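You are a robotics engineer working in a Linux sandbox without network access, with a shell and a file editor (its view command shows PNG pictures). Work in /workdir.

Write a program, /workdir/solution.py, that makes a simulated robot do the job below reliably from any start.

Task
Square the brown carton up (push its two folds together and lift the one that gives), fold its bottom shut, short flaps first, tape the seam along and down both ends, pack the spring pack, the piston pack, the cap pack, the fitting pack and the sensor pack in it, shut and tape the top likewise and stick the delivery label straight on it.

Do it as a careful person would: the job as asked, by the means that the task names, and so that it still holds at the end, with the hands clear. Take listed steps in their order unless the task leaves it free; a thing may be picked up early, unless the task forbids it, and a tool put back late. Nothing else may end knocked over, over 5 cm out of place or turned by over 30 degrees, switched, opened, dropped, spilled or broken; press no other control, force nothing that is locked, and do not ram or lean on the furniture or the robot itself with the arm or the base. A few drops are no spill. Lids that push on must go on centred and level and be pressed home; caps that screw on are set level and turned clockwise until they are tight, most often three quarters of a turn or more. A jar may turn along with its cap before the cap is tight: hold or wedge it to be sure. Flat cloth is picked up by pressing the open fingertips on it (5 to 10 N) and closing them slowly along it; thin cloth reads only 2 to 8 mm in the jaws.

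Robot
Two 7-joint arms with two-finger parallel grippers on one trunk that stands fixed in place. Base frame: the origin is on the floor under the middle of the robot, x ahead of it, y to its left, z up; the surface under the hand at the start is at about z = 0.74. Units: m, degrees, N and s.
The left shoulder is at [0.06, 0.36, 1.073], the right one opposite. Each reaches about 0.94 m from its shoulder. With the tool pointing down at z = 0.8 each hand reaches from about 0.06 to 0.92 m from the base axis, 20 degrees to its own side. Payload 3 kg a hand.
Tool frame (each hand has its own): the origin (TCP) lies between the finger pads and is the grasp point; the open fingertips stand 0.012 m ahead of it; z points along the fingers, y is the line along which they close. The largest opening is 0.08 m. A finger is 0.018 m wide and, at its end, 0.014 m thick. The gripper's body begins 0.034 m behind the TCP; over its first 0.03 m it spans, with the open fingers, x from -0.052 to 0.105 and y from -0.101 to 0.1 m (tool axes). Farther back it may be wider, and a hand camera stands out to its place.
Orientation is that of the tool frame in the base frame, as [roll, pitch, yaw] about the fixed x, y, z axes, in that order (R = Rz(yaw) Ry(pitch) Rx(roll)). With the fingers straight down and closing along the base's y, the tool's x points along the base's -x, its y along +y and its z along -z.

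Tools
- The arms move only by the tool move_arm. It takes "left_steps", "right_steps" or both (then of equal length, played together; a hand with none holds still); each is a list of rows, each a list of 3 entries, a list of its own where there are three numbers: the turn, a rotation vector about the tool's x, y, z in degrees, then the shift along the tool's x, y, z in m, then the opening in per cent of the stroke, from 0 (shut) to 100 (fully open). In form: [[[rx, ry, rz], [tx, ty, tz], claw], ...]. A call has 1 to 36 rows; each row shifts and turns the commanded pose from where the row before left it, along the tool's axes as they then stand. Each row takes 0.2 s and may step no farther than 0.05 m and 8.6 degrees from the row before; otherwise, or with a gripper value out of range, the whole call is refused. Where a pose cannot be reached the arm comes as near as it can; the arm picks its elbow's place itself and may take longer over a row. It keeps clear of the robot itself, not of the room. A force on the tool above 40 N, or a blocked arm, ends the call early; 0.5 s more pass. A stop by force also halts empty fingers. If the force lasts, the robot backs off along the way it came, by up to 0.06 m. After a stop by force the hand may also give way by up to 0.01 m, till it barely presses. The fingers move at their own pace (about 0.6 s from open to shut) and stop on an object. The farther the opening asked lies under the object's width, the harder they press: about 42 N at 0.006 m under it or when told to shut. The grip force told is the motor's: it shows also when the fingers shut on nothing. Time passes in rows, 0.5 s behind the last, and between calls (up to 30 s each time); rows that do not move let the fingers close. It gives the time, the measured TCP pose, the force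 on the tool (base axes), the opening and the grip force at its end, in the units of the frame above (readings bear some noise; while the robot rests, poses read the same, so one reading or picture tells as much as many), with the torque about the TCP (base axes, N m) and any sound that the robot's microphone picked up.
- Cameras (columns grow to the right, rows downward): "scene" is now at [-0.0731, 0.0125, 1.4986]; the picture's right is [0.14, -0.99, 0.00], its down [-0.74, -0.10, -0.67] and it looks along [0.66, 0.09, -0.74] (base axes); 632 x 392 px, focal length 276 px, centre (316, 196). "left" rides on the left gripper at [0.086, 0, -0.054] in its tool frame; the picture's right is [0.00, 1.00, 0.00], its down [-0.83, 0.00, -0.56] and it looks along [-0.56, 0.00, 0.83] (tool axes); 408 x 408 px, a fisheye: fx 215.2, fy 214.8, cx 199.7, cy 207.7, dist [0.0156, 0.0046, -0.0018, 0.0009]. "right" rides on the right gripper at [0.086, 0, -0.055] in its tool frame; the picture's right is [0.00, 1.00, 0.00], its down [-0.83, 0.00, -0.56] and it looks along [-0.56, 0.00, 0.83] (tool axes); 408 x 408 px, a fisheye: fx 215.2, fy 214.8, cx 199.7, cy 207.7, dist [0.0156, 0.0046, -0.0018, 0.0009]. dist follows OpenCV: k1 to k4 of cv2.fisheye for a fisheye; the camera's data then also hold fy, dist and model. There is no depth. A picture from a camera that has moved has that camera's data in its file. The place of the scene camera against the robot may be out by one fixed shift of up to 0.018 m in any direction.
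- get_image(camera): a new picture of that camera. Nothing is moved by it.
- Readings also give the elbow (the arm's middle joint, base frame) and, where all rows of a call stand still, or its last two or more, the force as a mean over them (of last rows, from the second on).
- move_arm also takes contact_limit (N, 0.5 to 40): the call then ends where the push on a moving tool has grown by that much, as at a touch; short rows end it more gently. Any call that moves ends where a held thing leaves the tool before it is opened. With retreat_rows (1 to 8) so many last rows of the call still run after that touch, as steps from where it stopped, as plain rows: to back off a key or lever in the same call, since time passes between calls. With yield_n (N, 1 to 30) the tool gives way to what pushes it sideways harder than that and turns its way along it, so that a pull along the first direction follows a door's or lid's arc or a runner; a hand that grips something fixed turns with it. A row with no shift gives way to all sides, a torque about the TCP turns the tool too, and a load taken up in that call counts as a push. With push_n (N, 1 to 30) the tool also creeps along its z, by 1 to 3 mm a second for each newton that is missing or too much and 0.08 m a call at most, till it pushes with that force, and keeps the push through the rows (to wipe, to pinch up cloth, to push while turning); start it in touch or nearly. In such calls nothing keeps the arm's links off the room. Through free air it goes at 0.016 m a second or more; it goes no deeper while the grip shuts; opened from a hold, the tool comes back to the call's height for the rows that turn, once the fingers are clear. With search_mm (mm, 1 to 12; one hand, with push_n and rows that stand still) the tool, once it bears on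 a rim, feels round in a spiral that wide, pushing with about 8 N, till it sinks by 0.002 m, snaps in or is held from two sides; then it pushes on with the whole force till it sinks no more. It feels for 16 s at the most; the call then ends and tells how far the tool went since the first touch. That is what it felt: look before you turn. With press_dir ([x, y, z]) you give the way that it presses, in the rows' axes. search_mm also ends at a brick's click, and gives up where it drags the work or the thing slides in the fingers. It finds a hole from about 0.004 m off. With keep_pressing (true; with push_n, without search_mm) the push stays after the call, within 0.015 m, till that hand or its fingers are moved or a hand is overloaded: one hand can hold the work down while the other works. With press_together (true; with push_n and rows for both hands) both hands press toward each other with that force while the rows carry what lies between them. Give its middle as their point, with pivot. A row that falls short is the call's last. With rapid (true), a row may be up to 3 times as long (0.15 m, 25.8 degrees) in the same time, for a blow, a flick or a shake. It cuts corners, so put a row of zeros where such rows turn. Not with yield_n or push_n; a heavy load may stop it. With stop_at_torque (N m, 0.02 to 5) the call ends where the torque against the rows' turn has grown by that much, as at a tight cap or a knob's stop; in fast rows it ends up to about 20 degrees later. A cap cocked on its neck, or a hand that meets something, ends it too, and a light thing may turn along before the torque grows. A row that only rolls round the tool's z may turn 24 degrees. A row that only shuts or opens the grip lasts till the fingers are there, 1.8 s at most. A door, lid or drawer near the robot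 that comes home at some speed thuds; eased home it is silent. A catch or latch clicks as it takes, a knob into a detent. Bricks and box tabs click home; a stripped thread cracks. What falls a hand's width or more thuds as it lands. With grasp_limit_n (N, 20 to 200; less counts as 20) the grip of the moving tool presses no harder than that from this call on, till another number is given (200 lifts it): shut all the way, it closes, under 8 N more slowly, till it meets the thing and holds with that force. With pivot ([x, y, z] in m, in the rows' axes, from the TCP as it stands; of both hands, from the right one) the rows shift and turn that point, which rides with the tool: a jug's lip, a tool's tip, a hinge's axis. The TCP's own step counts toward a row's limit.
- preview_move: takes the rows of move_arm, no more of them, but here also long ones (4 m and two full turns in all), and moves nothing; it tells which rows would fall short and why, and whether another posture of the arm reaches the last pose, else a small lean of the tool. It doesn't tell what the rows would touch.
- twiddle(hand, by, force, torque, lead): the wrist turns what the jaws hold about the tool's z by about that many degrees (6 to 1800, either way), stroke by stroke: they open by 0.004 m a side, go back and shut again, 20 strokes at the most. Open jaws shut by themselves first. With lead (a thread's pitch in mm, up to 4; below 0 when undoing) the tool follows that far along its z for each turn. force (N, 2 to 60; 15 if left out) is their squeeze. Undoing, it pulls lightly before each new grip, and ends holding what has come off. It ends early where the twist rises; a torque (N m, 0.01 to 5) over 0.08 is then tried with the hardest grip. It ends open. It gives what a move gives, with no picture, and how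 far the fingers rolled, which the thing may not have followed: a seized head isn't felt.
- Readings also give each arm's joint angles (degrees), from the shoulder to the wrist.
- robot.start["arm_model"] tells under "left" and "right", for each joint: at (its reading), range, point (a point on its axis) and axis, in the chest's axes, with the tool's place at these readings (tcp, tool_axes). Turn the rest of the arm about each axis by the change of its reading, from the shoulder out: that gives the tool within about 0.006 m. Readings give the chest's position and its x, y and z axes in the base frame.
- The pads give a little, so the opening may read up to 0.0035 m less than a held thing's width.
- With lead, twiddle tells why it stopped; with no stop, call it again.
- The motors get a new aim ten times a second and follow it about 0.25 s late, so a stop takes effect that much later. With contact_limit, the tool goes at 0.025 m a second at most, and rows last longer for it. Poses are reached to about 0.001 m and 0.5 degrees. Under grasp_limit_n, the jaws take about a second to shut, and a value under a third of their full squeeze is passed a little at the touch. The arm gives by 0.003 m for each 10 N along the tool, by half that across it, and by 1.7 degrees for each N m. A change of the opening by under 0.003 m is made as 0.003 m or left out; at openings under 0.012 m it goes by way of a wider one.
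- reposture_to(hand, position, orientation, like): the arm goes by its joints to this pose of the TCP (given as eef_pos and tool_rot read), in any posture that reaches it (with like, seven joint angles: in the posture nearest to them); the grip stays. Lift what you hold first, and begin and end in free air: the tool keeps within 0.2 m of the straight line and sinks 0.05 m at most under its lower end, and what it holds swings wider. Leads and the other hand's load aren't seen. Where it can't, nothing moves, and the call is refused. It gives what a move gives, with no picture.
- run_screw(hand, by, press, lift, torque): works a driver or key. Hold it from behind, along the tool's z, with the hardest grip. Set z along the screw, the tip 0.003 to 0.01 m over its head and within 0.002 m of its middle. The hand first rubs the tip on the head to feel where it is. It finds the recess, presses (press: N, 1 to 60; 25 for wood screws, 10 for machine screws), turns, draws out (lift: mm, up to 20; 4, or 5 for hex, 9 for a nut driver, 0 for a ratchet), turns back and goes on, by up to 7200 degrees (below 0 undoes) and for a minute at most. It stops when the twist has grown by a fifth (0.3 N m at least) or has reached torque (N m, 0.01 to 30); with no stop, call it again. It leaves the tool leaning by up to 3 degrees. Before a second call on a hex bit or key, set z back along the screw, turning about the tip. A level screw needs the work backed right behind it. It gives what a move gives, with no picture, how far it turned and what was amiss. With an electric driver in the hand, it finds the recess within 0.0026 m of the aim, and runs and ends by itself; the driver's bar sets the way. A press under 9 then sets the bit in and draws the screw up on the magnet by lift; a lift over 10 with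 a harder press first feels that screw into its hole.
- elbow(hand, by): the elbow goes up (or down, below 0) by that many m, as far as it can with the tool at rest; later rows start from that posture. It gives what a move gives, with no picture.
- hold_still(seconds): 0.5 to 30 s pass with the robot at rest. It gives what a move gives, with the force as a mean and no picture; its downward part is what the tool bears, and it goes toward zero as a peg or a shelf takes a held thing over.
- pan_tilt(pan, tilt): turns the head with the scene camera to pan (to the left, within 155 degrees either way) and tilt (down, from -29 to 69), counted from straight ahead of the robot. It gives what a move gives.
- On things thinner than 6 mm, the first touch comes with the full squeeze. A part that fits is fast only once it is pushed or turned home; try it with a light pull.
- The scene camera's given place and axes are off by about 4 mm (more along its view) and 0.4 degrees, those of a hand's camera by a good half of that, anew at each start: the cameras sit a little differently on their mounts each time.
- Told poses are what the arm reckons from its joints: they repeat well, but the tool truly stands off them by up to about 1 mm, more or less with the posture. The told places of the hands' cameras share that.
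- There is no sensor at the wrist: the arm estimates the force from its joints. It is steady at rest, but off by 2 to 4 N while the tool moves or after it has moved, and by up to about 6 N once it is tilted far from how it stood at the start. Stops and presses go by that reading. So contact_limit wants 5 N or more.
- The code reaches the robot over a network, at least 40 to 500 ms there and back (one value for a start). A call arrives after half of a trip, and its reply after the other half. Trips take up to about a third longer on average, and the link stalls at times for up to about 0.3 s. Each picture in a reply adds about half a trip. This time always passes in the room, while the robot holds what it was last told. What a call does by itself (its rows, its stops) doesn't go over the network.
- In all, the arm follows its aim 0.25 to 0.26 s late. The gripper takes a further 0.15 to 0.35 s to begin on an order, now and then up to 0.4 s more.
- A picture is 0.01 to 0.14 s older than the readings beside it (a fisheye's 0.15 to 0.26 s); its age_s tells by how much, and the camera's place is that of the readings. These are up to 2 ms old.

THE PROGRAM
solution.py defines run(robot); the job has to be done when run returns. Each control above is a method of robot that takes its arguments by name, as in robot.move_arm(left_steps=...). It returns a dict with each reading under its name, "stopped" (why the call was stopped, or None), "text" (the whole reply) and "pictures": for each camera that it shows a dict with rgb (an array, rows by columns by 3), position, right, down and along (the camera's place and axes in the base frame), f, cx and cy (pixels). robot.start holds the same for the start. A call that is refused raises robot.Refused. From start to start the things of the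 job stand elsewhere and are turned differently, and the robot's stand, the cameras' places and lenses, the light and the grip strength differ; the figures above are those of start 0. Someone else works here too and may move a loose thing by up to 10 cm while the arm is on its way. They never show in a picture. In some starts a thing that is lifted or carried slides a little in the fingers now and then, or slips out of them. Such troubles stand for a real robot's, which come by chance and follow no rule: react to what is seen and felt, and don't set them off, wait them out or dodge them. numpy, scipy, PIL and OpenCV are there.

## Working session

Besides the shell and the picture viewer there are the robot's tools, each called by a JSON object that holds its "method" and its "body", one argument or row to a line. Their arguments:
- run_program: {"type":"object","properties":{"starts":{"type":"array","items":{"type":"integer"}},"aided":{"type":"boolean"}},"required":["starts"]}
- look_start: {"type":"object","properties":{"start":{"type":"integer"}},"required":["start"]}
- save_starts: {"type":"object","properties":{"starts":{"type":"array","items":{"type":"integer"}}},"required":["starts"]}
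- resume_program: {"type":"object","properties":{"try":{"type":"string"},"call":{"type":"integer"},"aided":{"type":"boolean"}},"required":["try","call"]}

Start 0 reads:
time_s: 0.0
left_eef_pos: [0.5232, 0.2654, 1.0587]
left_tool_rot: [180.0, 0.0, 180.0]
left_ft_force: [0.0, 0.0, 0.0]
left_torque: [0.0, 0.0, 0.0]
left_opening: 0.08
left_gripper_force: 0.0
left_joint angles: [5.5, -12.0, 5.8, 133.9, 1.4, 58.0, 10.4]
left_elbow: [0.0739, 0.35, 1.3993]
right_eef_pos: [0.5299, -0.1883, 1.0535]
right_tool_rot: [180.0, 0.0, -180.0]
right_ft_force: [0.0, 0.0, 0.0]
right_torque: [0.0, 0.0, 0.0]
right_opening: 0.08
right_gripper_force: 0.0
right_joint angles: [14.5, -6.9, 5.5, 129.3, 0.8, 57.6, 19.5]
right_elbow: [0.1003, -0.3419, 1.3971]
chest position: [-0.0, 0.0002, 1.0731]
chest axes: [[1.0, -0.0002, 0.0], [0.0002, 1.0, 0.0], [0.0, 0.0, 1.0]]
head pan, tilt: [7.8, 47.9]
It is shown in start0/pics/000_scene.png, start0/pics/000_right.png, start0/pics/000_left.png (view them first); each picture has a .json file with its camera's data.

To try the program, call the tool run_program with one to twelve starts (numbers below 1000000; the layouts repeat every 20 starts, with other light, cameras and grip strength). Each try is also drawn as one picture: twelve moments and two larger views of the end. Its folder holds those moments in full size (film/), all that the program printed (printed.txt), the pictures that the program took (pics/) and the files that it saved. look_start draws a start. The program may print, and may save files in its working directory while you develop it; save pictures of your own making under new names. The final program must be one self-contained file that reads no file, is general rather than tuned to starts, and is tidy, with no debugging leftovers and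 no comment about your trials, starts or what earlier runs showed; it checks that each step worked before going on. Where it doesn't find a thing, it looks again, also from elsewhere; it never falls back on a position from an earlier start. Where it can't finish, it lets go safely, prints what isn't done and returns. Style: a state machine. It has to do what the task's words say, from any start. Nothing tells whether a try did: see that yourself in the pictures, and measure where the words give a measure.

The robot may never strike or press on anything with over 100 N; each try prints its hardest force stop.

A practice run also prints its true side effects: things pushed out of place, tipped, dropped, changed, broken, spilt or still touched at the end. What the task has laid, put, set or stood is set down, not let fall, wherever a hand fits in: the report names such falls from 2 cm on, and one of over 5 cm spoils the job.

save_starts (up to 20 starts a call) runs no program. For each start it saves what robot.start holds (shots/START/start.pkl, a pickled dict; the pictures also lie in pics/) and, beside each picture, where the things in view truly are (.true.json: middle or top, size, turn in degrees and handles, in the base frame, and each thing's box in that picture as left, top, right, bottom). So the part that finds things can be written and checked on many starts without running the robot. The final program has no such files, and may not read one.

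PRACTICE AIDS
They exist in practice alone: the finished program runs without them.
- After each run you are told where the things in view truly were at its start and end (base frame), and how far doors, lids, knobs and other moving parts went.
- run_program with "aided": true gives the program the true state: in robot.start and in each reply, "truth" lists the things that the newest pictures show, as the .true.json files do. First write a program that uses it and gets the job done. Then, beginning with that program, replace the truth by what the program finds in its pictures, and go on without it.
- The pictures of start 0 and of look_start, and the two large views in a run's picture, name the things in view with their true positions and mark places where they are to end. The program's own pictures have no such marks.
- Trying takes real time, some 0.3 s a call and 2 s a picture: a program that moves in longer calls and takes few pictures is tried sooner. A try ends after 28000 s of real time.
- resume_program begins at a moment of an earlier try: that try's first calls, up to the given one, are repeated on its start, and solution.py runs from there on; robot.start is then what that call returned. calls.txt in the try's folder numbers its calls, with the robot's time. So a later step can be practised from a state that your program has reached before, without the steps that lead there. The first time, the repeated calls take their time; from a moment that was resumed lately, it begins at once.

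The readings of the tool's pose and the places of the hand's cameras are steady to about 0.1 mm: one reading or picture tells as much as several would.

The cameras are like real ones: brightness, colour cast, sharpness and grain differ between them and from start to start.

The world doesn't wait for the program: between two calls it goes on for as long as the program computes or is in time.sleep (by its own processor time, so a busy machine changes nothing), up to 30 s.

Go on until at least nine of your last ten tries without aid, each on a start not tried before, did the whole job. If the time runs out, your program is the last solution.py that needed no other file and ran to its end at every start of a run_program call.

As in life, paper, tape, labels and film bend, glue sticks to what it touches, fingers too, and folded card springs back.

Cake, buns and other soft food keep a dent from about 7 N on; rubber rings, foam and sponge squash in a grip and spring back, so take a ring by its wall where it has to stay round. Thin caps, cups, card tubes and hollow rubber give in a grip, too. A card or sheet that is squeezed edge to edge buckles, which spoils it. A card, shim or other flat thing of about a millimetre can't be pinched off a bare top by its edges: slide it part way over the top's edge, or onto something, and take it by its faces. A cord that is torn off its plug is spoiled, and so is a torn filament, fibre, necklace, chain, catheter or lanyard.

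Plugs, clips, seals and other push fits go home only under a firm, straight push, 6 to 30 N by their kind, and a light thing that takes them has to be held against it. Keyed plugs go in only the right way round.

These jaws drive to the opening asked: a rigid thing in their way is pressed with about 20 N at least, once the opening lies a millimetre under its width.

```bash
cd /workdir; ls -laR . | head -50; cat start0/pics/*.json; nproc; free -g; python3 -V
```

```text
.:
total 16
drwxr-xr-x  4 agent agent 4096 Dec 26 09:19 .
drwxr-xr-x 22 root  root  4096 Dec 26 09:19 ..
drwxr-xr-x  2 agent agent 4096 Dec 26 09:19 pics
drwxr-xr-x  3 agent agent 4096 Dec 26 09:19 start0

./pics:
total 8
drwxr-xr-x 2 agent agent 4096 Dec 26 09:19 .
drwxr-xr-x 4 agent agent 4096 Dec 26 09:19 ..

./start0:
total 12
drwxr-xr-x 3 agent agent 4096 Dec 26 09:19 .
drwxr-xr-x 4 agent agent 4096 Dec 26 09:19 ..
drwxr-xr-x 2 agent agent 4096 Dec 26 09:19 pics

./start0/pics:
total 880
drwxr-xr-x 2 agent agent   4096 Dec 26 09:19 .
drwxr-xr-x 3 agent agent   4096 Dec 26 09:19 ..
-rw-r--r-- 1 agent agent    270 Jan  1  1970 000_left.json
-rw-r--r-- 1 agent agent 214383 Jan  1  1970 000_left.png
-rw-r--r-- 1 agent agent    270 Jan  1  1970 000_right.json
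-rw-r--r-- 1 agent agent 238548 Jan  1  1970 000_right.png
-rw-r--r-- 1 agent agent    195 Jan  1  1970 000_scene.json
-rw-r--r-- 1 agent agent 419685 Jan  1  1970 000_scene.png
{"position": [0.4377, 0.2648, 1.1134], "right": [0.0001, 1.0, -0.0002], "down": [0.8266, -0.0, 0.5627], "along": [0.5627, -0.0002, -0.8266], "f": 215.2, "cx": 199.7, "cy": 207.7, "fy": 214.8, "dist": [0.0156, 0.0046, -0.0018, 0.0009], "model": "fisheye", "age_s": 0.228}{"position": [0.4444, -0.1872, 1.1081], "right": [-0.0003, 1.0, 0.0001], "down": [0.8264, 0.0002, 0.563], "along": [0.563, 0.0003, -0.8264], "f": 215.2, "cx": 199.7, "cy": 207.7, "fy": 214.8, "dist": [0.0156, 0.0046, -0.0018, 0.0009], "model": "fisheye", "age_s": 0.232}{"position": [-0.0731, 0.0125, 1.4986], "right": [0.136, -0.9907, 0.0], "down": [-0.7354, -0.101, -0.67], "along": [0.6638, 0.0911, -0.7423], "f": 275.8, "cx": 316.0, "cy": 196.0, "age_s": 0.028}2
               total        used        free      shared  buff/cache   available
Mem:               3           0           3           0           0           3
Swap:              0           0           0
Python 3.13.15
```

View /workdir/start0/pics/000_scene.png

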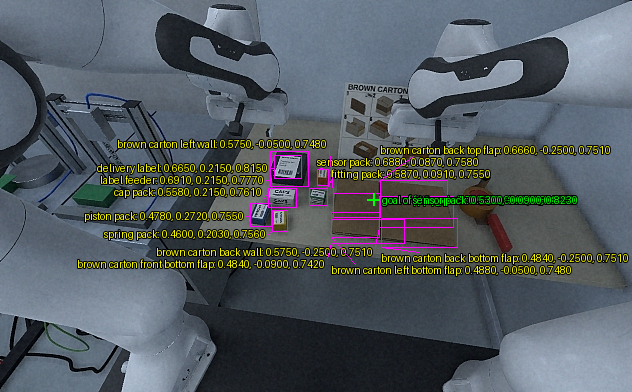

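View /workdir/start0/pics/000_left.png

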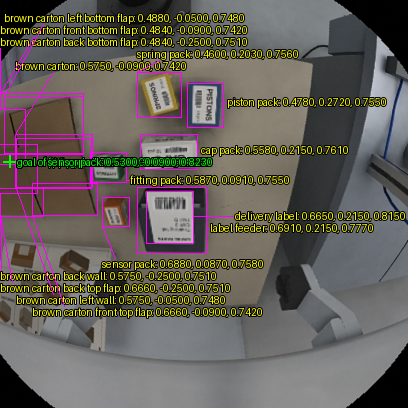

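View /workdir/start0/pics/000_right.png

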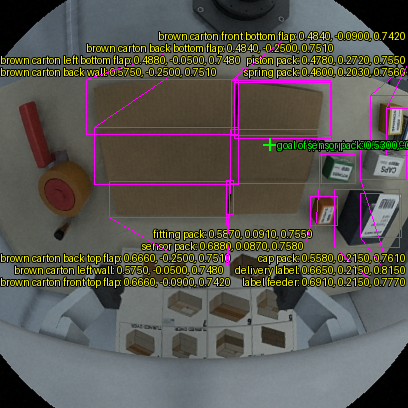

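{"method": "save_starts", "body": {
  "starts": [0,1,2,3,4,5,6,7,8,9,10,11,12,13,14,15,16,17,18,19]
}}

```text
shots/0: start.pkl, pics/000_scene.true.json, pics/000_right.true.json, pics/000_left.true.json
shots/1: start.pkl, pics/000_scene.true.json, pics/000_right.true.json, pics/000_left.true.json
shots/2: start.pkl, pics/000_scene.true.json, pics/000_right.true.json, pics/000_left.true.json
shots/3: start.pkl, pics/000_scene.true.json, pics/000_right.true.json, pics/000_left.true.json
shots/4: start.pkl, pics/000_scene.true.json, pics/000_right.true.json, pics/000_left.true.json
shots/5: start.pkl, pics/000_scene.true.json, pics/000_right.true.json, pics/000_left.true.json
shots/6: start.pkl, pics/000_scene.true.json, pics/000_right.true.json, pics/000_left.true.json
shots/7: start.pkl, pics/000_scene.true.json, pics/000_right.true.json, pics/000_left.true.json
shots/8: start.pkl, pics/000_scene.true.json, pics/000_right.true.json, pics/000_left.true.json
shots/9: start.pkl, pics/000_scene.true.json, pics/000_right.true.json, pics/000_left.true.json
shots/10: start.pkl, pics/000_scene.true.json, pics/000_right.true.json, pics/000_left.true.json
shots/11: start.pkl, pics/000_scene.true.json, pics/000_right.true.json, pics/000_left.true.json
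shots/12: start.pkl, pics/000_scene.true.json, pics/000_right.true.json, pics/000_left.true.json
shots/13: start.pkl, pics/000_scene.true.json, pics/000_right.true.json, pics/000_left.true.json
shots/14: start.pkl, pics/000_scene.true.json, pics/000_right.true.json, pics/000_left.true.json
shots/15: start.pkl, pics/000_scene.true.json, pics/000_right.true.json, pics/000_left.true.json
shots/16: start.pkl, pics/000_scene.true.json, pics/000_right.true.json, pics/000_left.true.json
shots/17: start.pkl, pics/000_scene.true.json, pics/000_right.true.json, pics/000_left.true.json
shots/18: start.pkl, pics/000_scene.true.json, pics/000_right.true.json, pics/000_left.true.json
shots/19: start.pkl, pics/000_scene.true.json, pics/000_right.true.json, pics/000_left.true.json
```

{"method": "look_start", "body": {
  "start": 1
}}

```text
time_s: 0.0
left_eef_pos: [0.5364, 0.1756, 1.0099]
left_tool_rot: [180.0, 0.0, 180.0]
left_ft_force: [0.0, 0.0, 0.0]
left_torque: [0.0, 0.0, 0.0]
left_opening: 0.0801
left_gripper_force: 0.0
left_joint angles: [14.0, -2.1, 7.1, 130.6, 0.3, 51.5, 20.9]
left_elbow: [0.1258, 0.3331, 1.3921]
right_eef_pos: [0.4921, -0.2824, 1.0339]
right_tool_rot: [-180.0, 0.1, 179.9]
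right_ft_force: [0.0, 0.0, 0.0]
right_torque: [0.0, 0.0, 0.0]
right_opening: 0.0801
right_gripper_force: 0.0
right_joint angles: [5.7, -16.2, 4.4, 142.1, 1.5, 54.0, 9.1]
right_elbow: [0.05, -0.355, 1.3991]
chest position: [-0.0, -0.0001, 1.073]
chest axes: [[1.0, -0.0002, 0.0], [0.0002, 1.0, 0.0], [0.0, 0.0, 1.0]]
head pan, tilt: [1.1, 43.8]
pictures: runs/002_start1/pics/000_scene.png, runs/002_start1/pics/000_right.png, runs/002_start1/pics/000_left.png
```

```bash
cd /workdir; ls -R shots/0 runs; cat shots/0/pics/000_scene.true.json; echo; python3 -c "
import pickle
d=pickle.load(open('shots/0/start.pkl','rb'))
for k,v in d.items():
    if k=='pictures':
        for c,p in v.items(): print(c,{a:(b.shape if hasattr(b,'shape') else b) for a,b in p.items()})
    else: print(k,':',v)
"
```

```text
runs:
002_start1

runs/002_start1:
pics

runs/002_start1/pics:
000_left.json
000_left.png
000_right.json
000_right.png
000_scene.json
000_scene.png

shots/0:
pics
start.pkl

shots/0/pics:
000_left.json
000_left.png
000_left.true.json
000_right.json
000_right.png
000_right.true.json
000_scene.json
000_scene.png
000_scene.true.json
{"time_s": 0.0, "things": [{"name": "brown carton", "centre": [0.575, -0.09, 0.742], "size": [0.24, 0.101, 0.004], "yaw": -90.0, "tilt": 0, "foot_top_z": [0.74, 0.743]}, {"name": "spring pack", "centre": [0.46, 0.203, 0.756], "size": [0.06, 0.045, 0.032], "yaw": -167.0, "tilt": 0, "foot_top_z": [0.74, 0.772], "box": [272, 210, 287, 231]}, {"name": "brown carton inside", "top": [0.53, -0.09, 0.823], "size": [0.228, 0.148], "yaw": -90.0}, {"name": "piston pack", "centre": [0.478, 0.272, 0.755], "size": [0.07, 0.05, 0.03], "yaw": -2.0, "tilt": 0, "foot_top_z": [0.74, 0.77], "box": [250, 203, 271, 226]}, {"name": "cap pack", "centre": [0.558, 0.215, 0.761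], "size": [0.09, 0.046, 0.042], "yaw": -88.0, "tilt": 0, "foot_top_z": [0.74, 0.782], "box": [268, 188, 296, 207]}, {"name": "fitting pack", "centre": [0.587, 0.091, 0.755], "size": [0.055, 0.042, 0.03], "yaw": -95.0, "tilt": 0, "foot_top_z": [0.74, 0.77], "box": [309, 188, 327, 205]}, {"name": "sensor pack", "centre": [0.688, 0.087, 0.758], "size": [0.05, 0.04, 0.036], "yaw": -177.0, "tilt": 0, "foot_top_z": [0.74, 0.776], "box": [317, 169, 328, 185]}, {"name": "delivery label", "centre": [0.665, 0.215, 0.815], "size": [0.076, 0.114, 0.0], "yaw": -90.0, "tilt": 0, "foot_top_z": [0.814, 0.816], "box": [274, 155, 301, 178]}, {"name": "brown carton back wall", "centre": [0.575, -0.25, 0.751], "moves": "turns", "axis": [-1.0, 0.0, 0.0], "pivot": [0.575, -0.37, 0.749], "now": 178.0, "shut_open": [90.0, 0.0], "box": [379, 196, 453, 227]}, {"name": "brown carton back bottom flap", "centre": [0.484, -0.25, 0.751], "handles": [[0.451, -0.289, 0.751]], "moves": "turns", "axis": [0.0, -1.0, 0.0], "pivot": [0.524, -0.25, 0.751], "now": 0.0, "shut_open": [90.0, 0.0], "box": [381, 218, 457, 247]}, {"name": "brown carton front bottom flap", "centre": [0.484, -0.09, 0.742], "handles": [[0.451, -0.051, 0.742]], "moves": "turns", "axis": [0.0, 1.0, 0.0], "pivot": [0.524, -0.09, 0.742], "now": 0.0, "shut_open": [90.0, 0.0], "box": [331, 219, 404, 243]}, {"name": "label feeder", "centre": [0.691, 0.215, 0.777], "size": [0.12, 0.118, 0.075], "yaw": -90.0, "tilt": 0, "foot_top_z": [0.74, 0.815], "box": [270, 151, 308, 186]}, {"name": "brown carton back top flap", "centre": [0.666, -0.25, 0.751], "handles": [[0.699, -0.25, 0.751]], "moves": "turns", "axis": [0.0, 1.0, 0.0], "pivot": [0.626, -0.25, 0.751], "now": 0.0, "shut_open": [90.0, 0.0], "box": [380, 180, 447, 203]}, {"name": "brown carton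 left bottom flap", "centre": [0.488, -0.05, 0.748], "handles": [[0.455, -0.076, 0.749]], "moves": "turns", "axis": [0.0, -1.0, 0.03], "pivot": [0.528, -0.05, 0.748], "now": 0.0, "shut_open": [90.0, 0.0], "box": [331, 212, 379, 237]}, {"name": "brown carton left wall", "centre": [0.575, -0.05, 0.748], "moves": "turns", "axis": [-1.0, 0.0, 0.0], "pivot": [0.575, -0.13, 0.749], "now": 2.0, "shut_open": [90.0, 0.0], "box": [333, 193, 380, 217]}, {"name": "brown carton front top flap", "centre": [0.666, -0.09, 0.742], "handles": [[0.699, -0.09, 0.742]], "moves": "turns", "axis": [0.0, -1.0, 0.0], "pivot": [0.626, -0.09, 0.742], "now": 0.0, "shut_open": [90.0, 0.0]}]}
stopped : None
text : time_s: 0.0
left_eef_pos: [0.5232, 0.2654, 1.0587]
left_tool_rot: [180.0, 0.0, 180.0]
left_ft_force: [0.0, 0.0, 0.0]
left_torque: [0.0, 0.0, 0.0]
left_opening: 0.08
left_gripper_force: 0.0
left_joint angles: [5.5, -12.0, 5.8, 133.9, 1.4, 58.0, 10.4]
left_elbow: [0.0739, 0.35, 1.3993]
right_eef_pos: [0.5299, -0.1883, 1.0535]
right_tool_rot: [180.0, 0.0, -180.0]
right_ft_force: [0.0, 0.0, 0.0]
right_torque: [0.0, 0.0, 0.0]
right_opening: 0.08
right_gripper_force: 0.0
right_joint angles: [14.5, -6.9, 5.5, 129.3, 0.8, 57.6, 19.5]
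right_elbow: [0.1003, -0.3419, 1.3971]
chest position: [-0.0, 0.0002, 1.0731]
chest axes: [[1.0, -0.0002, 0.0], [0.0002, 1.0, 0.0], [0.0, 0.0, 1.0]]
head pan, tilt: [7.8, 47.9]
time_s : 0.0
left_eef_pos : [0.5232, 0.2654, 1.0587]
left_tool_rot : [180.0, 0.0, 180.0]
left_ft_force : [0.0, 0.0, 0.0]
left_torque : [0.0, 0.0, 0.0]
left_opening : 0.08
left_gripper_force : 0.0
left_joint angles : [5.5, -12.0, 5.8, 133.9, 1.4, 58.0, 10.4]
left_elbow : [0.0739, 0.35, 1.3993]
right_eef_pos : [0.5299, -0.1883, 1.0535]
right_tool_rot : [180.0, 0.0, -180.0]
right_ft_force : [0.0, 0.0, 0.0]
right_torque : [0.0, 0.0, 0.0]
right_opening : 0.08
right_gripper_force : 0.0
right_joint angles : [14.5, -6.9, 5.5, 129.3, 0.8, 57.6, 19.5]
right_elbow : [0.1003, -0.3419, 1.3971]
chest position : [-0.0, 0.0002, 1.0731]
chest axes : [[1.0, -0.0002, 0.0], [0.0002, 1.0, 0.0], [0.0, 0.0, 1.0]]
head pan, tilt : [7.8, 47.9]
scene {'position': (3,), 'right': (3,), 'down': (3,), 'along': (3,), 'f': 275.8, 'cx': 316.0, 'cy': 196.0, 'age_s': 0.028, 'rgb': (392, 632, 3)}
right {'position': (3,), 'right': (3,), 'down': (3,), 'along': (3,), 'f': 215.2, 'cx': 199.7, 'cy': 207.7, 'fy': 214.8, 'dist': (4,), 'model': 'fisheye', 'age_s': 0.232, 'rgb': (408, 408, 3)}
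left {'position': (3,), 'right': (3,), 'down': (3,), 'along': (3,), 'f': 215.2, 'cx': 199.7, 'cy': 207.7, 'fy': 214.8, 'dist': (4,), 'model': 'fisheye', 'age_s': 0.228, 'rgb': (408, 408, 3)}
arm_model : {'left': {'at': [5.49, -11.98, 5.81, 133.91, 1.42, 58.02, 10.42], 'range': [[-164.0, 164.0], [-99.0, 99.0], [-164.0, 164.0], [6.0, 174.0], [-164.0, 164.0], [-33.0, 179.0], [-209.0, 119.0]], 'point': [[0.06, 0.36, 0.0], [0.06, 0.36, 0.0], [-0.0053, 0.3663, 0.3091], [0.0739, 0.3503, 0.3262], [0.4368, 0.2814, 0.1927], [0.4368, 0.2814, 0.1927], [0.5233, 0.2655, 0.0857]], 'axis': [[0.0, 0.0, -1.0], [0.0956, 0.9954, 0.0], [0.2066, -0.0198, -0.9782], [0.1937, 0.9808, 0.021], [-0.8342, 0.1534, 0.5297], [0.1809, 0.9835, 0.0], [0.0002, -0.0001, 1.0]], 'slides': [False, False, False, False, False, False, False], 'tcp': [0.5233, 0.2655, -0.0143], 'tool_axes': [[-1.0, 0.0001, 0.0002], [0.0001, 1.0, 0.0001], [-0.0002, 0.0001, -1.0]]}, 'right': {'at': [14.49, -6.94, 5.47, 129.32, 0.82, 57.58, 19.47], 'range': [[-164.0, 164.0], [-99.0, 99.0], [-164.0, 164.0], [6.0, 174.0], [-164.0, 164.0], [-33.0, 179.0], [-209.0, 119.0]], 'point': [[0.06, -0.36, 0.0], [0.06, -0.36, 0.0], [0.023, -0.3696, 0.3137], [0.1, -0.3415, 0.3236], [0.4469, -0.2175, 0.1875], [0.4469, -0.2175, 0.1875], [0.5299, -0.188, 0.0805]], 'axis': [[0.0, 0.0, 1.0], [-0.2503, 0.9682, 0.0], [-0.117, -0.0303, 0.9927], [-0.3408, 0.9401, -0.0115], [0.7958, 0.2819, -0.5359], [-0.3336, 0.9427, 0.0005], [0.0002, 0.0006, -1.0]], 'slides': [False, False, False, False, False, False, False], 'tcp': [0.5299, -0.188, -0.0195], 'tool_axes': [[-1.0, -0.0003, -0.0002], [-0.0003, 1.0, 0.0006], [0.0002, 0.0006, -1.0]]}}
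```

```bash
cd /workdir; python3 -c "
import json
seen={}
for c in ['scene','left','right']:
    d=json.load(open(f'shots/0/pics/000_{c}.true.json'))
    for t in d['things']:
        t.pop('box',None); seen[t['name']]=t
for k in sorted(seen): print(seen[k])
print()
for s in range(20):
    seen={}
    for c in ['scene','left','right']:
        d=json.load(open(f'shots/{s}/pics/000_{c}.true.json'))
        for t in d['things']:
            t.pop('box',None); seen[t['name']]=t
    print('---',s)
    for k in sorted(seen):
        t=seen[k]
        if 'moves' in t and 'left wall' not in k and 'back wall' not in k: continue
        print('  ',k,t.get('centre',t.get('top')),t.get('size'),t.get('yaw'),t.get('now'),t.get('pivot'))
"
mkdir -p v; python3 -c "
from PIL import Image
for c in ['scene','left','right']:
    im=Image.open(f'shots/0/pics/000_{c}.png'); im.resize((im.width*3,im.height*3),Image.LANCZOS).save(f'v/s0_{c}.png')
"
```

```text
{'name': 'brown carton', 'centre': [0.575, -0.09, 0.742], 'size': [0.24, 0.101, 0.004], 'yaw': -90.0, 'tilt': 0, 'foot_top_z': [0.74, 0.743]}
{'name': 'brown carton back bottom flap', 'centre': [0.484, -0.25, 0.751], 'handles': [[0.451, -0.289, 0.751]], 'moves': 'turns', 'axis': [0.0, -1.0, 0.0], 'pivot': [0.524, -0.25, 0.751], 'now': 0.0, 'shut_open': [90.0, 0.0]}
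{'name': 'brown carton back top flap', 'centre': [0.666, -0.25, 0.751], 'handles': [[0.699, -0.25, 0.751]], 'moves': 'turns', 'axis': [0.0, 1.0, 0.0], 'pivot': [0.626, -0.25, 0.751], 'now': 0.0, 'shut_open': [90.0, 0.0]}
{'name': 'brown carton back wall', 'centre': [0.575, -0.25, 0.751], 'moves': 'turns', 'axis': [-1.0, 0.0, 0.0], 'pivot': [0.575, -0.37, 0.749], 'now': 178.0, 'shut_open': [90.0, 0.0]}
{'name': 'brown carton front bottom flap', 'centre': [0.484, -0.09, 0.742], 'handles': [[0.451, -0.051, 0.742]], 'moves': 'turns', 'axis': [0.0, 1.0, 0.0], 'pivot': [0.524, -0.09, 0.742], 'now': 0.0, 'shut_open': [90.0, 0.0]}
{'name': 'brown carton front top flap', 'centre': [0.666, -0.09, 0.742], 'handles': [[0.699, -0.09, 0.742]], 'moves': 'turns', 'axis': [0.0, -1.0, 0.0], 'pivot': [0.626, -0.09, 0.742], 'now': 0.0, 'shut_open': [90.0, 0.0]}
{'name': 'brown carton inside', 'top': [0.53, -0.09, 0.823], 'size': [0.228, 0.148], 'yaw': -90.0}
{'name': 'brown carton left bottom flap', 'centre': [0.488, -0.05, 0.748], 'handles': [[0.455, -0.076, 0.749]], 'moves': 'turns', 'axis': [0.0, -1.0, 0.03], 'pivot': [0.528, -0.05, 0.748], 'now': 0.0, 'shut_open': [90.0, 0.0]}
{'name': 'brown carton left wall', 'centre': [0.575, -0.05, 0.748], 'moves': 'turns', 'axis': [-1.0, 0.0, 0.0], 'pivot': [0.575, -0.13, 0.749], 'now': 2.0, 'shut_open': [90.0, 0.0]}
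{'name': 'cap pack', 'centre': [0.558, 0.215, 0.761], 'size': [0.09, 0.046, 0.042], 'yaw': -88.0, 'tilt': 0, 'foot_top_z': [0.74, 0.782]}
{'name': 'delivery label', 'centre': [0.665, 0.215, 0.815], 'size': [0.076, 0.114, 0.0], 'yaw': -90.0, 'tilt': 0, 'foot_top_z': [0.814, 0.816]}
{'name': 'fitting pack', 'centre': [0.587, 0.091, 0.755], 'size': [0.055, 0.042, 0.03], 'yaw': -95.0, 'tilt': 0, 'foot_top_z': [0.74, 0.77]}
{'name': 'label feeder', 'centre': [0.691, 0.215, 0.777], 'size': [0.12, 0.118, 0.075], 'yaw': -90.0, 'tilt': 0, 'foot_top_z': [0.74, 0.815]}
{'name': 'piston pack', 'centre': [0.478, 0.272, 0.755], 'size': [0.07, 0.05, 0.03], 'yaw': -2.0, 'tilt': 0, 'foot_top_z': [0.74, 0.77]}
{'name': 'sensor pack', 'centre': [0.688, 0.087, 0.758], 'size': [0.05, 0.04, 0.036], 'yaw': -177.0, 'tilt': 0, 'foot_top_z': [0.74, 0.776]}
{'name': 'spring pack', 'centre': [0.46, 0.203, 0.756], 'size': [0.06, 0.045, 0.032], 'yaw': -167.0, 'tilt': 0, 'foot_top_z': [0.74, 0.772]}

--- 0
   brown carton [0.575, -0.09, 0.742] [0.24, 0.101, 0.004] -90.0 None None
   brown carton back wall [0.575, -0.25, 0.751] None None 178.0 [0.575, -0.37, 0.749]
   brown carton inside [0.53, -0.09, 0.823] [0.228, 0.148] -90.0 None None
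   brown carton left wall [0.575, -0.05, 0.748] None None 2.0 [0.575, -0.13, 0.749]
   cap pack [0.558, 0.215, 0.761] [0.09, 0.046, 0.042] -88.0 None None
   delivery label [0.665, 0.215, 0.815] [0.076, 0.114, 0.0] -90.0 None None
   fitting pack [0.587, 0.091, 0.755] [0.055, 0.042, 0.03] -95.0 None None
   label feeder [0.691, 0.215, 0.777] [0.12, 0.118, 0.075] -90.0 None None
   piston pack [0.478, 0.272, 0.755] [0.07, 0.05, 0.03] -2.0 None None
   sensor pack [0.688, 0.087, 0.758] [0.05, 0.04, 0.036] -177.0 None None
   spring pack [0.46, 0.203, 0.756] [0.06, 0.045, 0.032] -167.0 None None
--- 1
   brown carton [0.725, -0.19, 0.742] [0.24, 0.101, 0.004] -90.0 None None
   brown carton back wall [0.725, -0.35, 0.751] None None 178.0 [0.725, -0.47, 0.749]
   brown carton inside [0.68, -0.19, 0.823] [0.228, 0.148] -90.0 None None
   brown carton left wall [0.725, -0.15, 0.748] None None 2.0 [0.725, -0.23, 0.749]
   cap pack [0.726, 0.119, 0.761] [0.09, 0.046, 0.042] 89.0 None None
   delivery label [0.815, 0.115, 0.815] [0.076, 0.114, 0.0] -90.0 None None
   fitting pack [0.705, 0.005, 0.755] [0.055, 0.042, 0.03] -95.0 None None
   label feeder [0.841, 0.115, 0.777] [0.12, 0.118, 0.075] -90.0 None None
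   piston pack [0.62, 0.175, 0.755] [0.07, 0.05, 0.03] 30.0 None None
   sensor pack [0.84, -0.021, 0.758] [0.05, 0.04, 0.036] -89.0 None None
   spring pack [0.617, 0.024, 0.756] [0.06, 0.045, 0.032] -76.0 None None
--- 2
   brown carton [0.615, -0.161, 0.742] [0.24, 0.101, 0.004] -86.0 None None
   brown carton back wall [0.625, -0.32, 0.751] None None 178.0 [0.633, -0.44, 0.749]
   brown carton inside [0.571, -0.163, 0.823] [0.228, 0.148] -86.0 None None
   brown carton left wall [0.613, -0.12, 0.748] None None 2.0 [0.618, -0.2, 0.749]
   cap pack [0.633, 0.18, 0.761] [0.09, 0.046, 0.042] -95.0 None None
   delivery label [0.729, 0.196, 0.815] [0.076, 0.114, 0.0] -90.0 None None
   fitting pack [0.62, 0.019, 0.755] [0.055, 0.042, 0.03] 17.0 None None
   label feeder [0.755, 0.196, 0.777] [0.12, 0.118, 0.075] -90.0 None None
   piston pack [0.496, 0.17, 0.755] [0.07, 0.05, 0.03] 104.0 None None
   sensor pack [0.813, 0.016, 0.758] [0.05, 0.04, 0.036] -169.0 None None
   spring pack [0.501, -0.001, 0.756] [0.06, 0.045, 0.032] -85.0 None None
--- 3
   brown carton [0.725, -0.14, 0.742] [0.24, 0.101, 0.004] -90.0 None None
   brown carton back wall [0.725, -0.3, 0.751] None None 178.0 [0.725, -0.42, 0.749]
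   brown carton inside [0.68, -0.14, 0.823] [0.228, 0.148] -90.0 None None
   brown carton left wall [0.725, -0.1, 0.748] None None 2.0 [0.725, -0.18, 0.749]
   cap pack [0.701, 0.253, 0.761] [0.09, 0.046, 0.042] 88.0 None None
   delivery label [0.815, 0.165, 0.815] [0.076, 0.114, 0.0] -90.0 None None
   fitting pack [0.616, 0.244, 0.755] [0.055, 0.042, 0.03] -95.0 None None
   piston pack [0.573, 0.126, 0.755] [0.07, 0.05, 0.03] 92.0 None None
   red tape gun [0.744, -0.528, 0.769] [0.307, 0.125, 0.058] 5.0 None None
   sensor pack [0.863, 0.054, 0.758] [0.05, 0.04, 0.036] 173.0 None None
   spring pack [0.632, 0.024, 0.756] [0.06, 0.045, 0.032] -13.0 None None
--- 4
   brown carton [0.626, -0.078, 0.742] [0.24, 0.101, 0.004] -83.0 None None
   brown carton back wall [0.645, -0.237, 0.751] None None 178.0 [0.659, -0.356, 0.749]
   brown carton inside [0.581, -0.084, 0.823] [0.228, 0.148] -83.0 None None
   brown carton left wall [0.621, -0.039, 0.748] None None 2.0 [0.63, -0.118, 0.749]
   cap pack [0.678, 0.334, 0.761] [0.09, 0.046, 0.042] -5.0 None None
   delivery label [0.804, 0.301, 0.815] [0.076, 0.114, 0.0] -105.0 None None
   fitting pack [0.667, 0.191, 0.755] [0.055, 0.042, 0.03] 125.0 None None
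   piston pack [0.558, 0.247, 0.755] [0.07, 0.05, 0.03] -7.0 None None
   sensor pack [0.8, 0.081, 0.758] [0.05, 0.04, 0.036] -12.0 None None
   spring pack [0.544, 0.136, 0.756] [0.06, 0.045, 0.032] -92.0 None None
--- 5
   brown carton [0.488, -0.217, 0.742] [0.24, 0.101, 0.004] -75.0 None None
   brown carton back wall [0.529, -0.372, 0.751] None None 178.0 [0.559, -0.488, 0.749]
   brown carton inside [0.445, -0.228, 0.823] [0.228, 0.148] -75.0 None None
   brown carton left wall [0.478, -0.178, 0.748] None None 2.0 [0.498, -0.256, 0.749]
   cap pack [0.749, -0.131, 0.761] [0.09, 0.046, 0.042] -96.0 None None
   delivery label [0.674, 0.148, 0.815] [0.076, 0.114, 0.0] -98.0 None None
   fitting pack [0.537, 0.084, 0.755] [0.055, 0.042, 0.03] 114.0 None None
   label feeder [0.7, 0.145, 0.777] [0.12, 0.118, 0.075] -98.0 None None
   piston pack [0.486, 0.193, 0.755] [0.07, 0.05, 0.03] 164.0 None None
   sensor pack [0.696, -0.014, 0.758] [0.05, 0.04, 0.036] 164.0 None None
   spring pack [0.439, -0.04, 0.756] [0.06, 0.045, 0.032] 156.0 None None
--- 6
   brown carton [0.675, -0.24, 0.742] [0.24, 0.101, 0.004] -90.0 None None
   brown carton back wall [0.675, -0.4, 0.751] None None 178.0 [0.675, -0.52, 0.749]
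   brown carton inside [0.63, -0.24, 0.823] [0.228, 0.148] -90.0 None None
   brown carton left wall [0.675, -0.2, 0.748] None None 2.0 [0.675, -0.28, 0.749]
   cap pack [0.658, 0.065, 0.761] [0.09, 0.046, 0.042] -88.0 None None
   delivery label [0.765, 0.065, 0.815] [0.076, 0.114, 0.0] -90.0 None None
   fitting pack [0.833, -0.071, 0.755] [0.055, 0.042, 0.03] -179.0 None None
   label feeder [0.791, 0.065, 0.777] [0.12, 0.118, 0.075] -90.0 None None
   piston pack [0.57, 0.065, 0.755] [0.07, 0.05, 0.03] -93.0 None None
   sensor pack [0.558, 0.151, 0.758] [0.05, 0.04, 0.036] -112.0 None None
   spring pack [0.702, -0.047, 0.756] [0.06, 0.045, 0.032] -79.0 None None
--- 7
   brown carton [0.519, -0.173, 0.742] [0.24, 0.101, 0.004] -81.0 None None
   brown carton back wall [0.544, -0.331, 0.751] None None 178.0 [0.563, -0.45, 0.749]
   brown carton inside [0.475, -0.18, 0.823] [0.228, 0.148] -81.0 None None
   brown carton left wall [0.512, -0.134, 0.748] None None 2.0 [0.525, -0.213, 0.749]
   cap pack [0.534, 0.122, 0.761] [0.09, 0.046, 0.042] -80.0 None None
   delivery label [0.655, 0.17, 0.815] [0.076, 0.114, 0.0] -121.0 None None
   fitting pack [0.506, 0.011, 0.755] [0.055, 0.042, 0.03] 79.0 None None
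   label feeder [0.677, 0.156, 0.777] [0.12, 0.118, 0.075] -121.0 None None
   piston pack [0.405, 0.262, 0.755] [0.07, 0.05, 0.03] 132.0 None None
   sensor pack [0.62, 0.006, 0.758] [0.05, 0.04, 0.036] -10.0 None None
   spring pack [0.492, 0.226, 0.756] [0.06, 0.045, 0.032] 97.0 None None
--- 8
   brown carton [0.774, -0.212, 0.742] [0.24, 0.101, 0.004] -89.0 None None
   brown carton back wall [0.776, -0.372, 0.751] None None 178.0 [0.778, -0.492, 0.749]
   brown carton inside [0.729, -0.213, 0.823] [0.228, 0.148] -89.0 None None
   brown carton left wall [0.773, -0.172, 0.748] None None 2.0 [0.774, -0.252, 0.749]
   cap pack [0.66, 0.062, 0.761] [0.09, 0.046, 0.042] 75.0 None None
   delivery label [0.77, 0.056, 0.815] [0.076, 0.114, 0.0] -74.0 None None
   fitting pack [0.658, -0.043, 0.755] [0.055, 0.042, 0.03] -154.0 None None
   label feeder [0.795, 0.063, 0.777] [0.12, 0.118, 0.075] -74.0 None None
   piston pack [0.612, 0.22, 0.755] [0.07, 0.05, 0.03] 73.0 None None
   sensor pack [0.579, -0.147, 0.758] [0.05, 0.04, 0.036] 139.0 None None
   spring pack [0.567, 0.096, 0.756] [0.06, 0.045, 0.032] -109.0 None None
--- 9
   brown carton back wall [0.696, -0.324, 0.751] None None 178.0 [0.685, -0.443, 0.749]
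   brown carton inside [0.667, -0.16, 0.823] [0.228, 0.148] -96.0 None None
   brown carton left wall [0.716, -0.125, 0.748] None None 2.0 [0.708, -0.204, 0.749]
   cap pack [0.656, 0.199, 0.761] [0.09, 0.046, 0.042] -68.0 None None
   delivery label [0.865, 0.069, 0.815] [0.076, 0.114, 0.0] -83.0 None None
   fitting pack [0.551, 0.148, 0.755] [0.055, 0.042, 0.03] 10.0 None None
   piston pack [0.572, 0.272, 0.755] [0.07, 0.05, 0.03] -100.0 None None
   red tape gun [0.694, -0.528, 0.769] [0.307, 0.125, 0.058] 5.0 None None
   sensor pack [0.72, 0.018, 0.758] [0.05, 0.04, 0.036] 82.0 None None
   spring pack [0.546, 0.051, 0.756] [0.06, 0.045, 0.032] -63.0 None None
--- 10
   brown carton [0.571, -0.123, 0.742] [0.24, 0.101, 0.004] -66.0 None None
   brown carton back wall [0.636, -0.269, 0.751] None None 178.0 [0.685, -0.378, 0.749]
   brown carton inside [0.53, -0.141, 0.823] [0.228, 0.148] -66.0 None None
   brown carton left wall [0.554, -0.086, 0.748] None None 2.0 [0.587, -0.159, 0.749]
   cap pack [0.582, 0.149, 0.761] [0.09, 0.046, 0.042] -96.0 None None
   delivery label [0.691, 0.252, 0.815] [0.076, 0.114, 0.0] -78.0 None None
   fitting pack [0.451, 0.245, 0.755] [0.055, 0.042, 0.03] 39.0 None None
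   piston pack [0.471, 0.111, 0.755] [0.07, 0.05, 0.03] 127.0 None None
   sensor pack [0.648, 0.093, 0.758] [0.05, 0.04, 0.036] -84.0 None None
   spring pack [0.753, 0.127, 0.756] [0.06, 0.045, 0.032] 128.0 None None
--- 11
   brown carton [0.645, -0.217, 0.742] [0.24, 0.101, 0.004] -78.0 None None
   brown carton back wall [0.678, -0.373, 0.751] None None 178.0 [0.703, -0.49, 0.749]
   brown carton inside [0.601, -0.226, 0.823] [0.228, 0.148] -78.0 None None
   brown carton left wall [0.636, -0.177, 0.748] None None 2.0 [0.653, -0.256, 0.749]
   cap pack [0.623, 0.024, 0.761] [0.09, 0.046, 0.042] -65.0 None None
   delivery label [0.772, 0.035, 0.815] [0.076, 0.114, 0.0] -90.0 None None
   fitting pack [0.819, -0.119, 0.755] [0.055, 0.042, 0.03] -100.0 None None
   piston pack [0.497, 0.163, 0.755] [0.07, 0.05, 0.03] 98.0 None None
   sensor pack [0.644, 0.116, 0.758] [0.05, 0.04, 0.036] 93.0 None None
   spring pack [0.521, -0.013, 0.756] [0.06, 0.045, 0.032] 171.0 None None
--- 12
   brown carton [0.525, -0.09, 0.742] [0.24, 0.101, 0.004] -90.0 None None
   brown carton back wall [0.525, -0.25, 0.751] None None 178.0 [0.525, -0.37, 0.749]
   brown carton inside [0.48, -0.09, 0.823] [0.228, 0.148] -90.0 None None
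   brown carton left wall [0.525, -0.05, 0.748] None None 2.0 [0.525, -0.13, 0.749]
   cap pack [0.471, 0.22, 0.761] [0.09, 0.046, 0.042] 173.0 None None
   carton leaflet [0.859, -0.17, 0.873] [0.42, 0.193, 0.265] -90.0 None None
   delivery label [0.615, 0.215, 0.815] [0.076, 0.114, 0.0] -90.0 None None
   fitting pack [0.533, 0.123, 0.755] [0.055, 0.042, 0.03] 111.0 None None
   label feeder [0.641, 0.215, 0.777] [0.12, 0.118, 0.075] -90.0 None None
   piston pack [0.615, 0.084, 0.755] [0.07, 0.05, 0.03] 110.0 None None
   sensor pack [0.446, 0.303, 0.758] [0.05, 0.04, 0.036] -83.0 None None
   spring pack [0.416, 0.124, 0.756] [0.06, 0.045, 0.032] 85.0 None None
--- 13
   brown carton [0.536, -0.172, 0.742] [0.24, 0.101, 0.004] -85.0 None None
   brown carton back wall [0.552, -0.331, 0.751] None None 178.0 [0.563, -0.451, 0.749]
   brown carton inside [0.492, -0.176, 0.823] [0.228, 0.148] -85.0 None None
   brown carton left wall [0.532, -0.132, 0.748] None None 2.0 [0.54, -0.212, 0.749]
   cap pack [0.629, 0.245, 0.761] [0.09, 0.046, 0.042] 54.0 None None
   delivery label [0.75, 0.157, 0.815] [0.076, 0.114, 0.0] -95.0 None None
   fitting pack [0.634, 0.141, 0.755] [0.055, 0.042, 0.03] 30.0 None None
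   label feeder [0.775, 0.155, 0.777] [0.12, 0.118, 0.075] -95.0 None None
   piston pack [0.543, 0.091, 0.755] [0.07, 0.05, 0.03] 63.0 None None
   sensor pack [0.735, 0.003, 0.758] [0.05, 0.04, 0.036] -82.0 None None
   spring pack [0.488, 0.286, 0.756] [0.06, 0.045, 0.032] 34.0 None None
--- 14
   brown carton [0.581, -0.228, 0.742] [0.24, 0.101, 0.004] -94.0 None None
   brown carton back wall [0.571, -0.388, 0.751] None None 178.0 [0.563, -0.507, 0.749]
   brown carton inside [0.537, -0.225, 0.823] [0.228, 0.148] -94.0 None None
   brown carton left wall [0.584, -0.188, 0.748] None None 2.0 [0.579, -0.268, 0.749]
   cap pack [0.542, 0.122, 0.761] [0.09, 0.046, 0.042] -102.0 None None
   delivery label [0.672, 0.116, 0.815] [0.076, 0.114, 0.0] -66.0 None None
   fitting pack [0.46, 0.095, 0.755] [0.055, 0.042, 0.03] 150.0 None None
   label feeder [0.696, 0.127, 0.777] [0.12, 0.118, 0.075] -66.0 None None
   piston pack [0.487, 0.242, 0.755] [0.07, 0.05, 0.03] -56.0 None None
   sensor pack [0.643, -0.012, 0.758] [0.05, 0.04, 0.036] 119.0 None None
   spring pack [0.476, -0.021, 0.756] [0.06, 0.045, 0.032] 32.0 None None
--- 15
   brown carton [0.675, -0.14, 0.742] [0.24, 0.101, 0.004] -90.0 None None
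   brown carton back wall [0.675, -0.3, 0.751] None None 178.0 [0.675, -0.42, 0.749]
   brown carton inside [0.63, -0.14, 0.823] [0.228, 0.148] -90.0 None None
   brown carton left wall [0.675, -0.1, 0.748] None None 2.0 [0.675, -0.18, 0.749]
   cap pack [0.664, 0.148, 0.761] [0.09, 0.046, 0.042] 85.0 None None
   delivery label [0.765, 0.165, 0.815] [0.076, 0.114, 0.0] -90.0 None None
   fitting pack [0.655, 0.055, 0.755] [0.055, 0.042, 0.03] -95.0 None None
   label feeder [0.791, 0.165, 0.777] [0.12, 0.118, 0.075] -90.0 None None
   piston pack [0.541, 0.226, 0.755] [0.07, 0.05, 0.03] -91.0 None None
   sensor pack [0.786, 0.032, 0.758] [0.05, 0.04, 0.036] -8.0 None None
   spring pack [0.569, 0.028, 0.756] [0.06, 0.045, 0.032] 44.0 None None
--- 16
   brown carton [0.623, -0.199, 0.742] [0.24, 0.101, 0.004] -82.0 None None
   brown carton back wall [0.646, -0.358, 0.751] None None 178.0 [0.663, -0.476, 0.749]
   brown carton inside [0.579, -0.205, 0.823] [0.228, 0.148] -82.0 None None
   brown carton left wall [0.618, -0.159, 0.748] None None 2.0 [0.629, -0.239, 0.749]
   cap pack [0.619, 0.263, 0.761] [0.09, 0.046, 0.042] -165.0 None None
   delivery label [0.82, 0.114, 0.815] [0.076, 0.114, 0.0] -78.0 None None
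   fitting pack [0.836, -0.116, 0.755] [0.055, 0.042, 0.03] -116.0 None None
   label feeder [0.845, 0.119, 0.777] [0.12, 0.118, 0.075] -78.0 None None
   piston pack [0.708, 0.142, 0.755] [0.07, 0.05, 0.03] 37.0 None None
   sensor pack [0.724, 0.033, 0.758] [0.05, 0.04, 0.036] -91.0 None None
   spring pack [0.589, 0.025, 0.756] [0.06, 0.045, 0.032] 2.0 None None
--- 17
   brown carton back wall [0.566, -0.261, 0.751] None None 178.0 [0.521, -0.372, 0.749]
   brown carton inside [0.585, -0.096, 0.823] [0.228, 0.148] -112.0 None None
   brown carton left wall [0.641, -0.076, 0.748] None None 2.0 [0.611, -0.15, 0.749]
   cap pack [0.627, 0.252, 0.761] [0.09, 0.046, 0.042] -104.0 None None
   delivery label [0.737, 0.193, 0.815] [0.076, 0.114, 0.0] -73.0 None None
   fitting pack [0.663, 0.067, 0.755] [0.055, 0.042, 0.03] 106.0 None None
   label feeder [0.762, 0.201, 0.777] [0.12, 0.118, 0.075] -73.0 None None
   piston pack [0.514, 0.322, 0.755] [0.07, 0.05, 0.03] 40.0 None None
   sensor pack [0.781, 0.076, 0.758] [0.05, 0.04, 0.036] 60.0 None None
   spring pack [0.553, 0.115, 0.756] [0.06, 0.045, 0.032] -146.0 None None
--- 18
   brown carton [0.684, -0.089, 0.742] [0.24, 0.101, 0.004] -99.0 None None
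   brown carton back wall [0.659, -0.247, 0.751] None None 178.0 [0.641, -0.366, 0.749]
   brown carton inside [0.64, -0.082, 0.823] [0.228, 0.148] -99.0 None None
   brown carton left wall [0.69, -0.05, 0.748] None None 2.0 [0.678, -0.129, 0.749]
   cap pack [0.63, 0.227, 0.761] [0.09, 0.046, 0.042] 75.0 None None
   delivery label [0.743, 0.232, 0.815] [0.076, 0.114, 0.0] -79.0 None None
   fitting pack [0.66, 0.124, 0.755] [0.055, 0.042, 0.03] 7.0 None None
   piston pack [0.555, 0.336, 0.755] [0.07, 0.05, 0.03] -84.0 None None
   sensor pack [0.751, 0.076, 0.758] [0.05, 0.04, 0.036] 2.0 None None
   spring pack [0.545, 0.115, 0.756] [0.06, 0.045, 0.032] -105.0 None None
--- 19
   brown carton [0.55, -0.222, 0.742] [0.24, 0.101, 0.004] -81.0 None None
   brown carton back wall [0.574, -0.38, 0.751] None None 178.0 [0.593, -0.499, 0.749]
   brown carton inside [0.506, -0.229, 0.823] [0.228, 0.148] -81.0 None None
   brown carton left wall [0.544, -0.183, 0.748] None None 2.0 [0.556, -0.262, 0.749]
   cap pack [0.613, 0.202, 0.761] [0.09, 0.046, 0.042] -116.0 None None
   delivery label [0.762, 0.126, 0.815] [0.076, 0.114, 0.0] -102.0 None None
   fitting pack [0.585, 0.058, 0.755] [0.055, 0.042, 0.03] -94.0 None None
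   label feeder [0.787, 0.12, 0.777] [0.12, 0.118, 0.075] -102.0 None None
   piston pack [0.514, 0.187, 0.755] [0.07, 0.05, 0.03] -136.0 None None
   sensor pack [0.715, -0.003, 0.758] [0.05, 0.04, 0.036] -65.0 None None
   spring pack [0.582, -0.014, 0.756] [0.06, 0.045, 0.032] -178.0 None None
```

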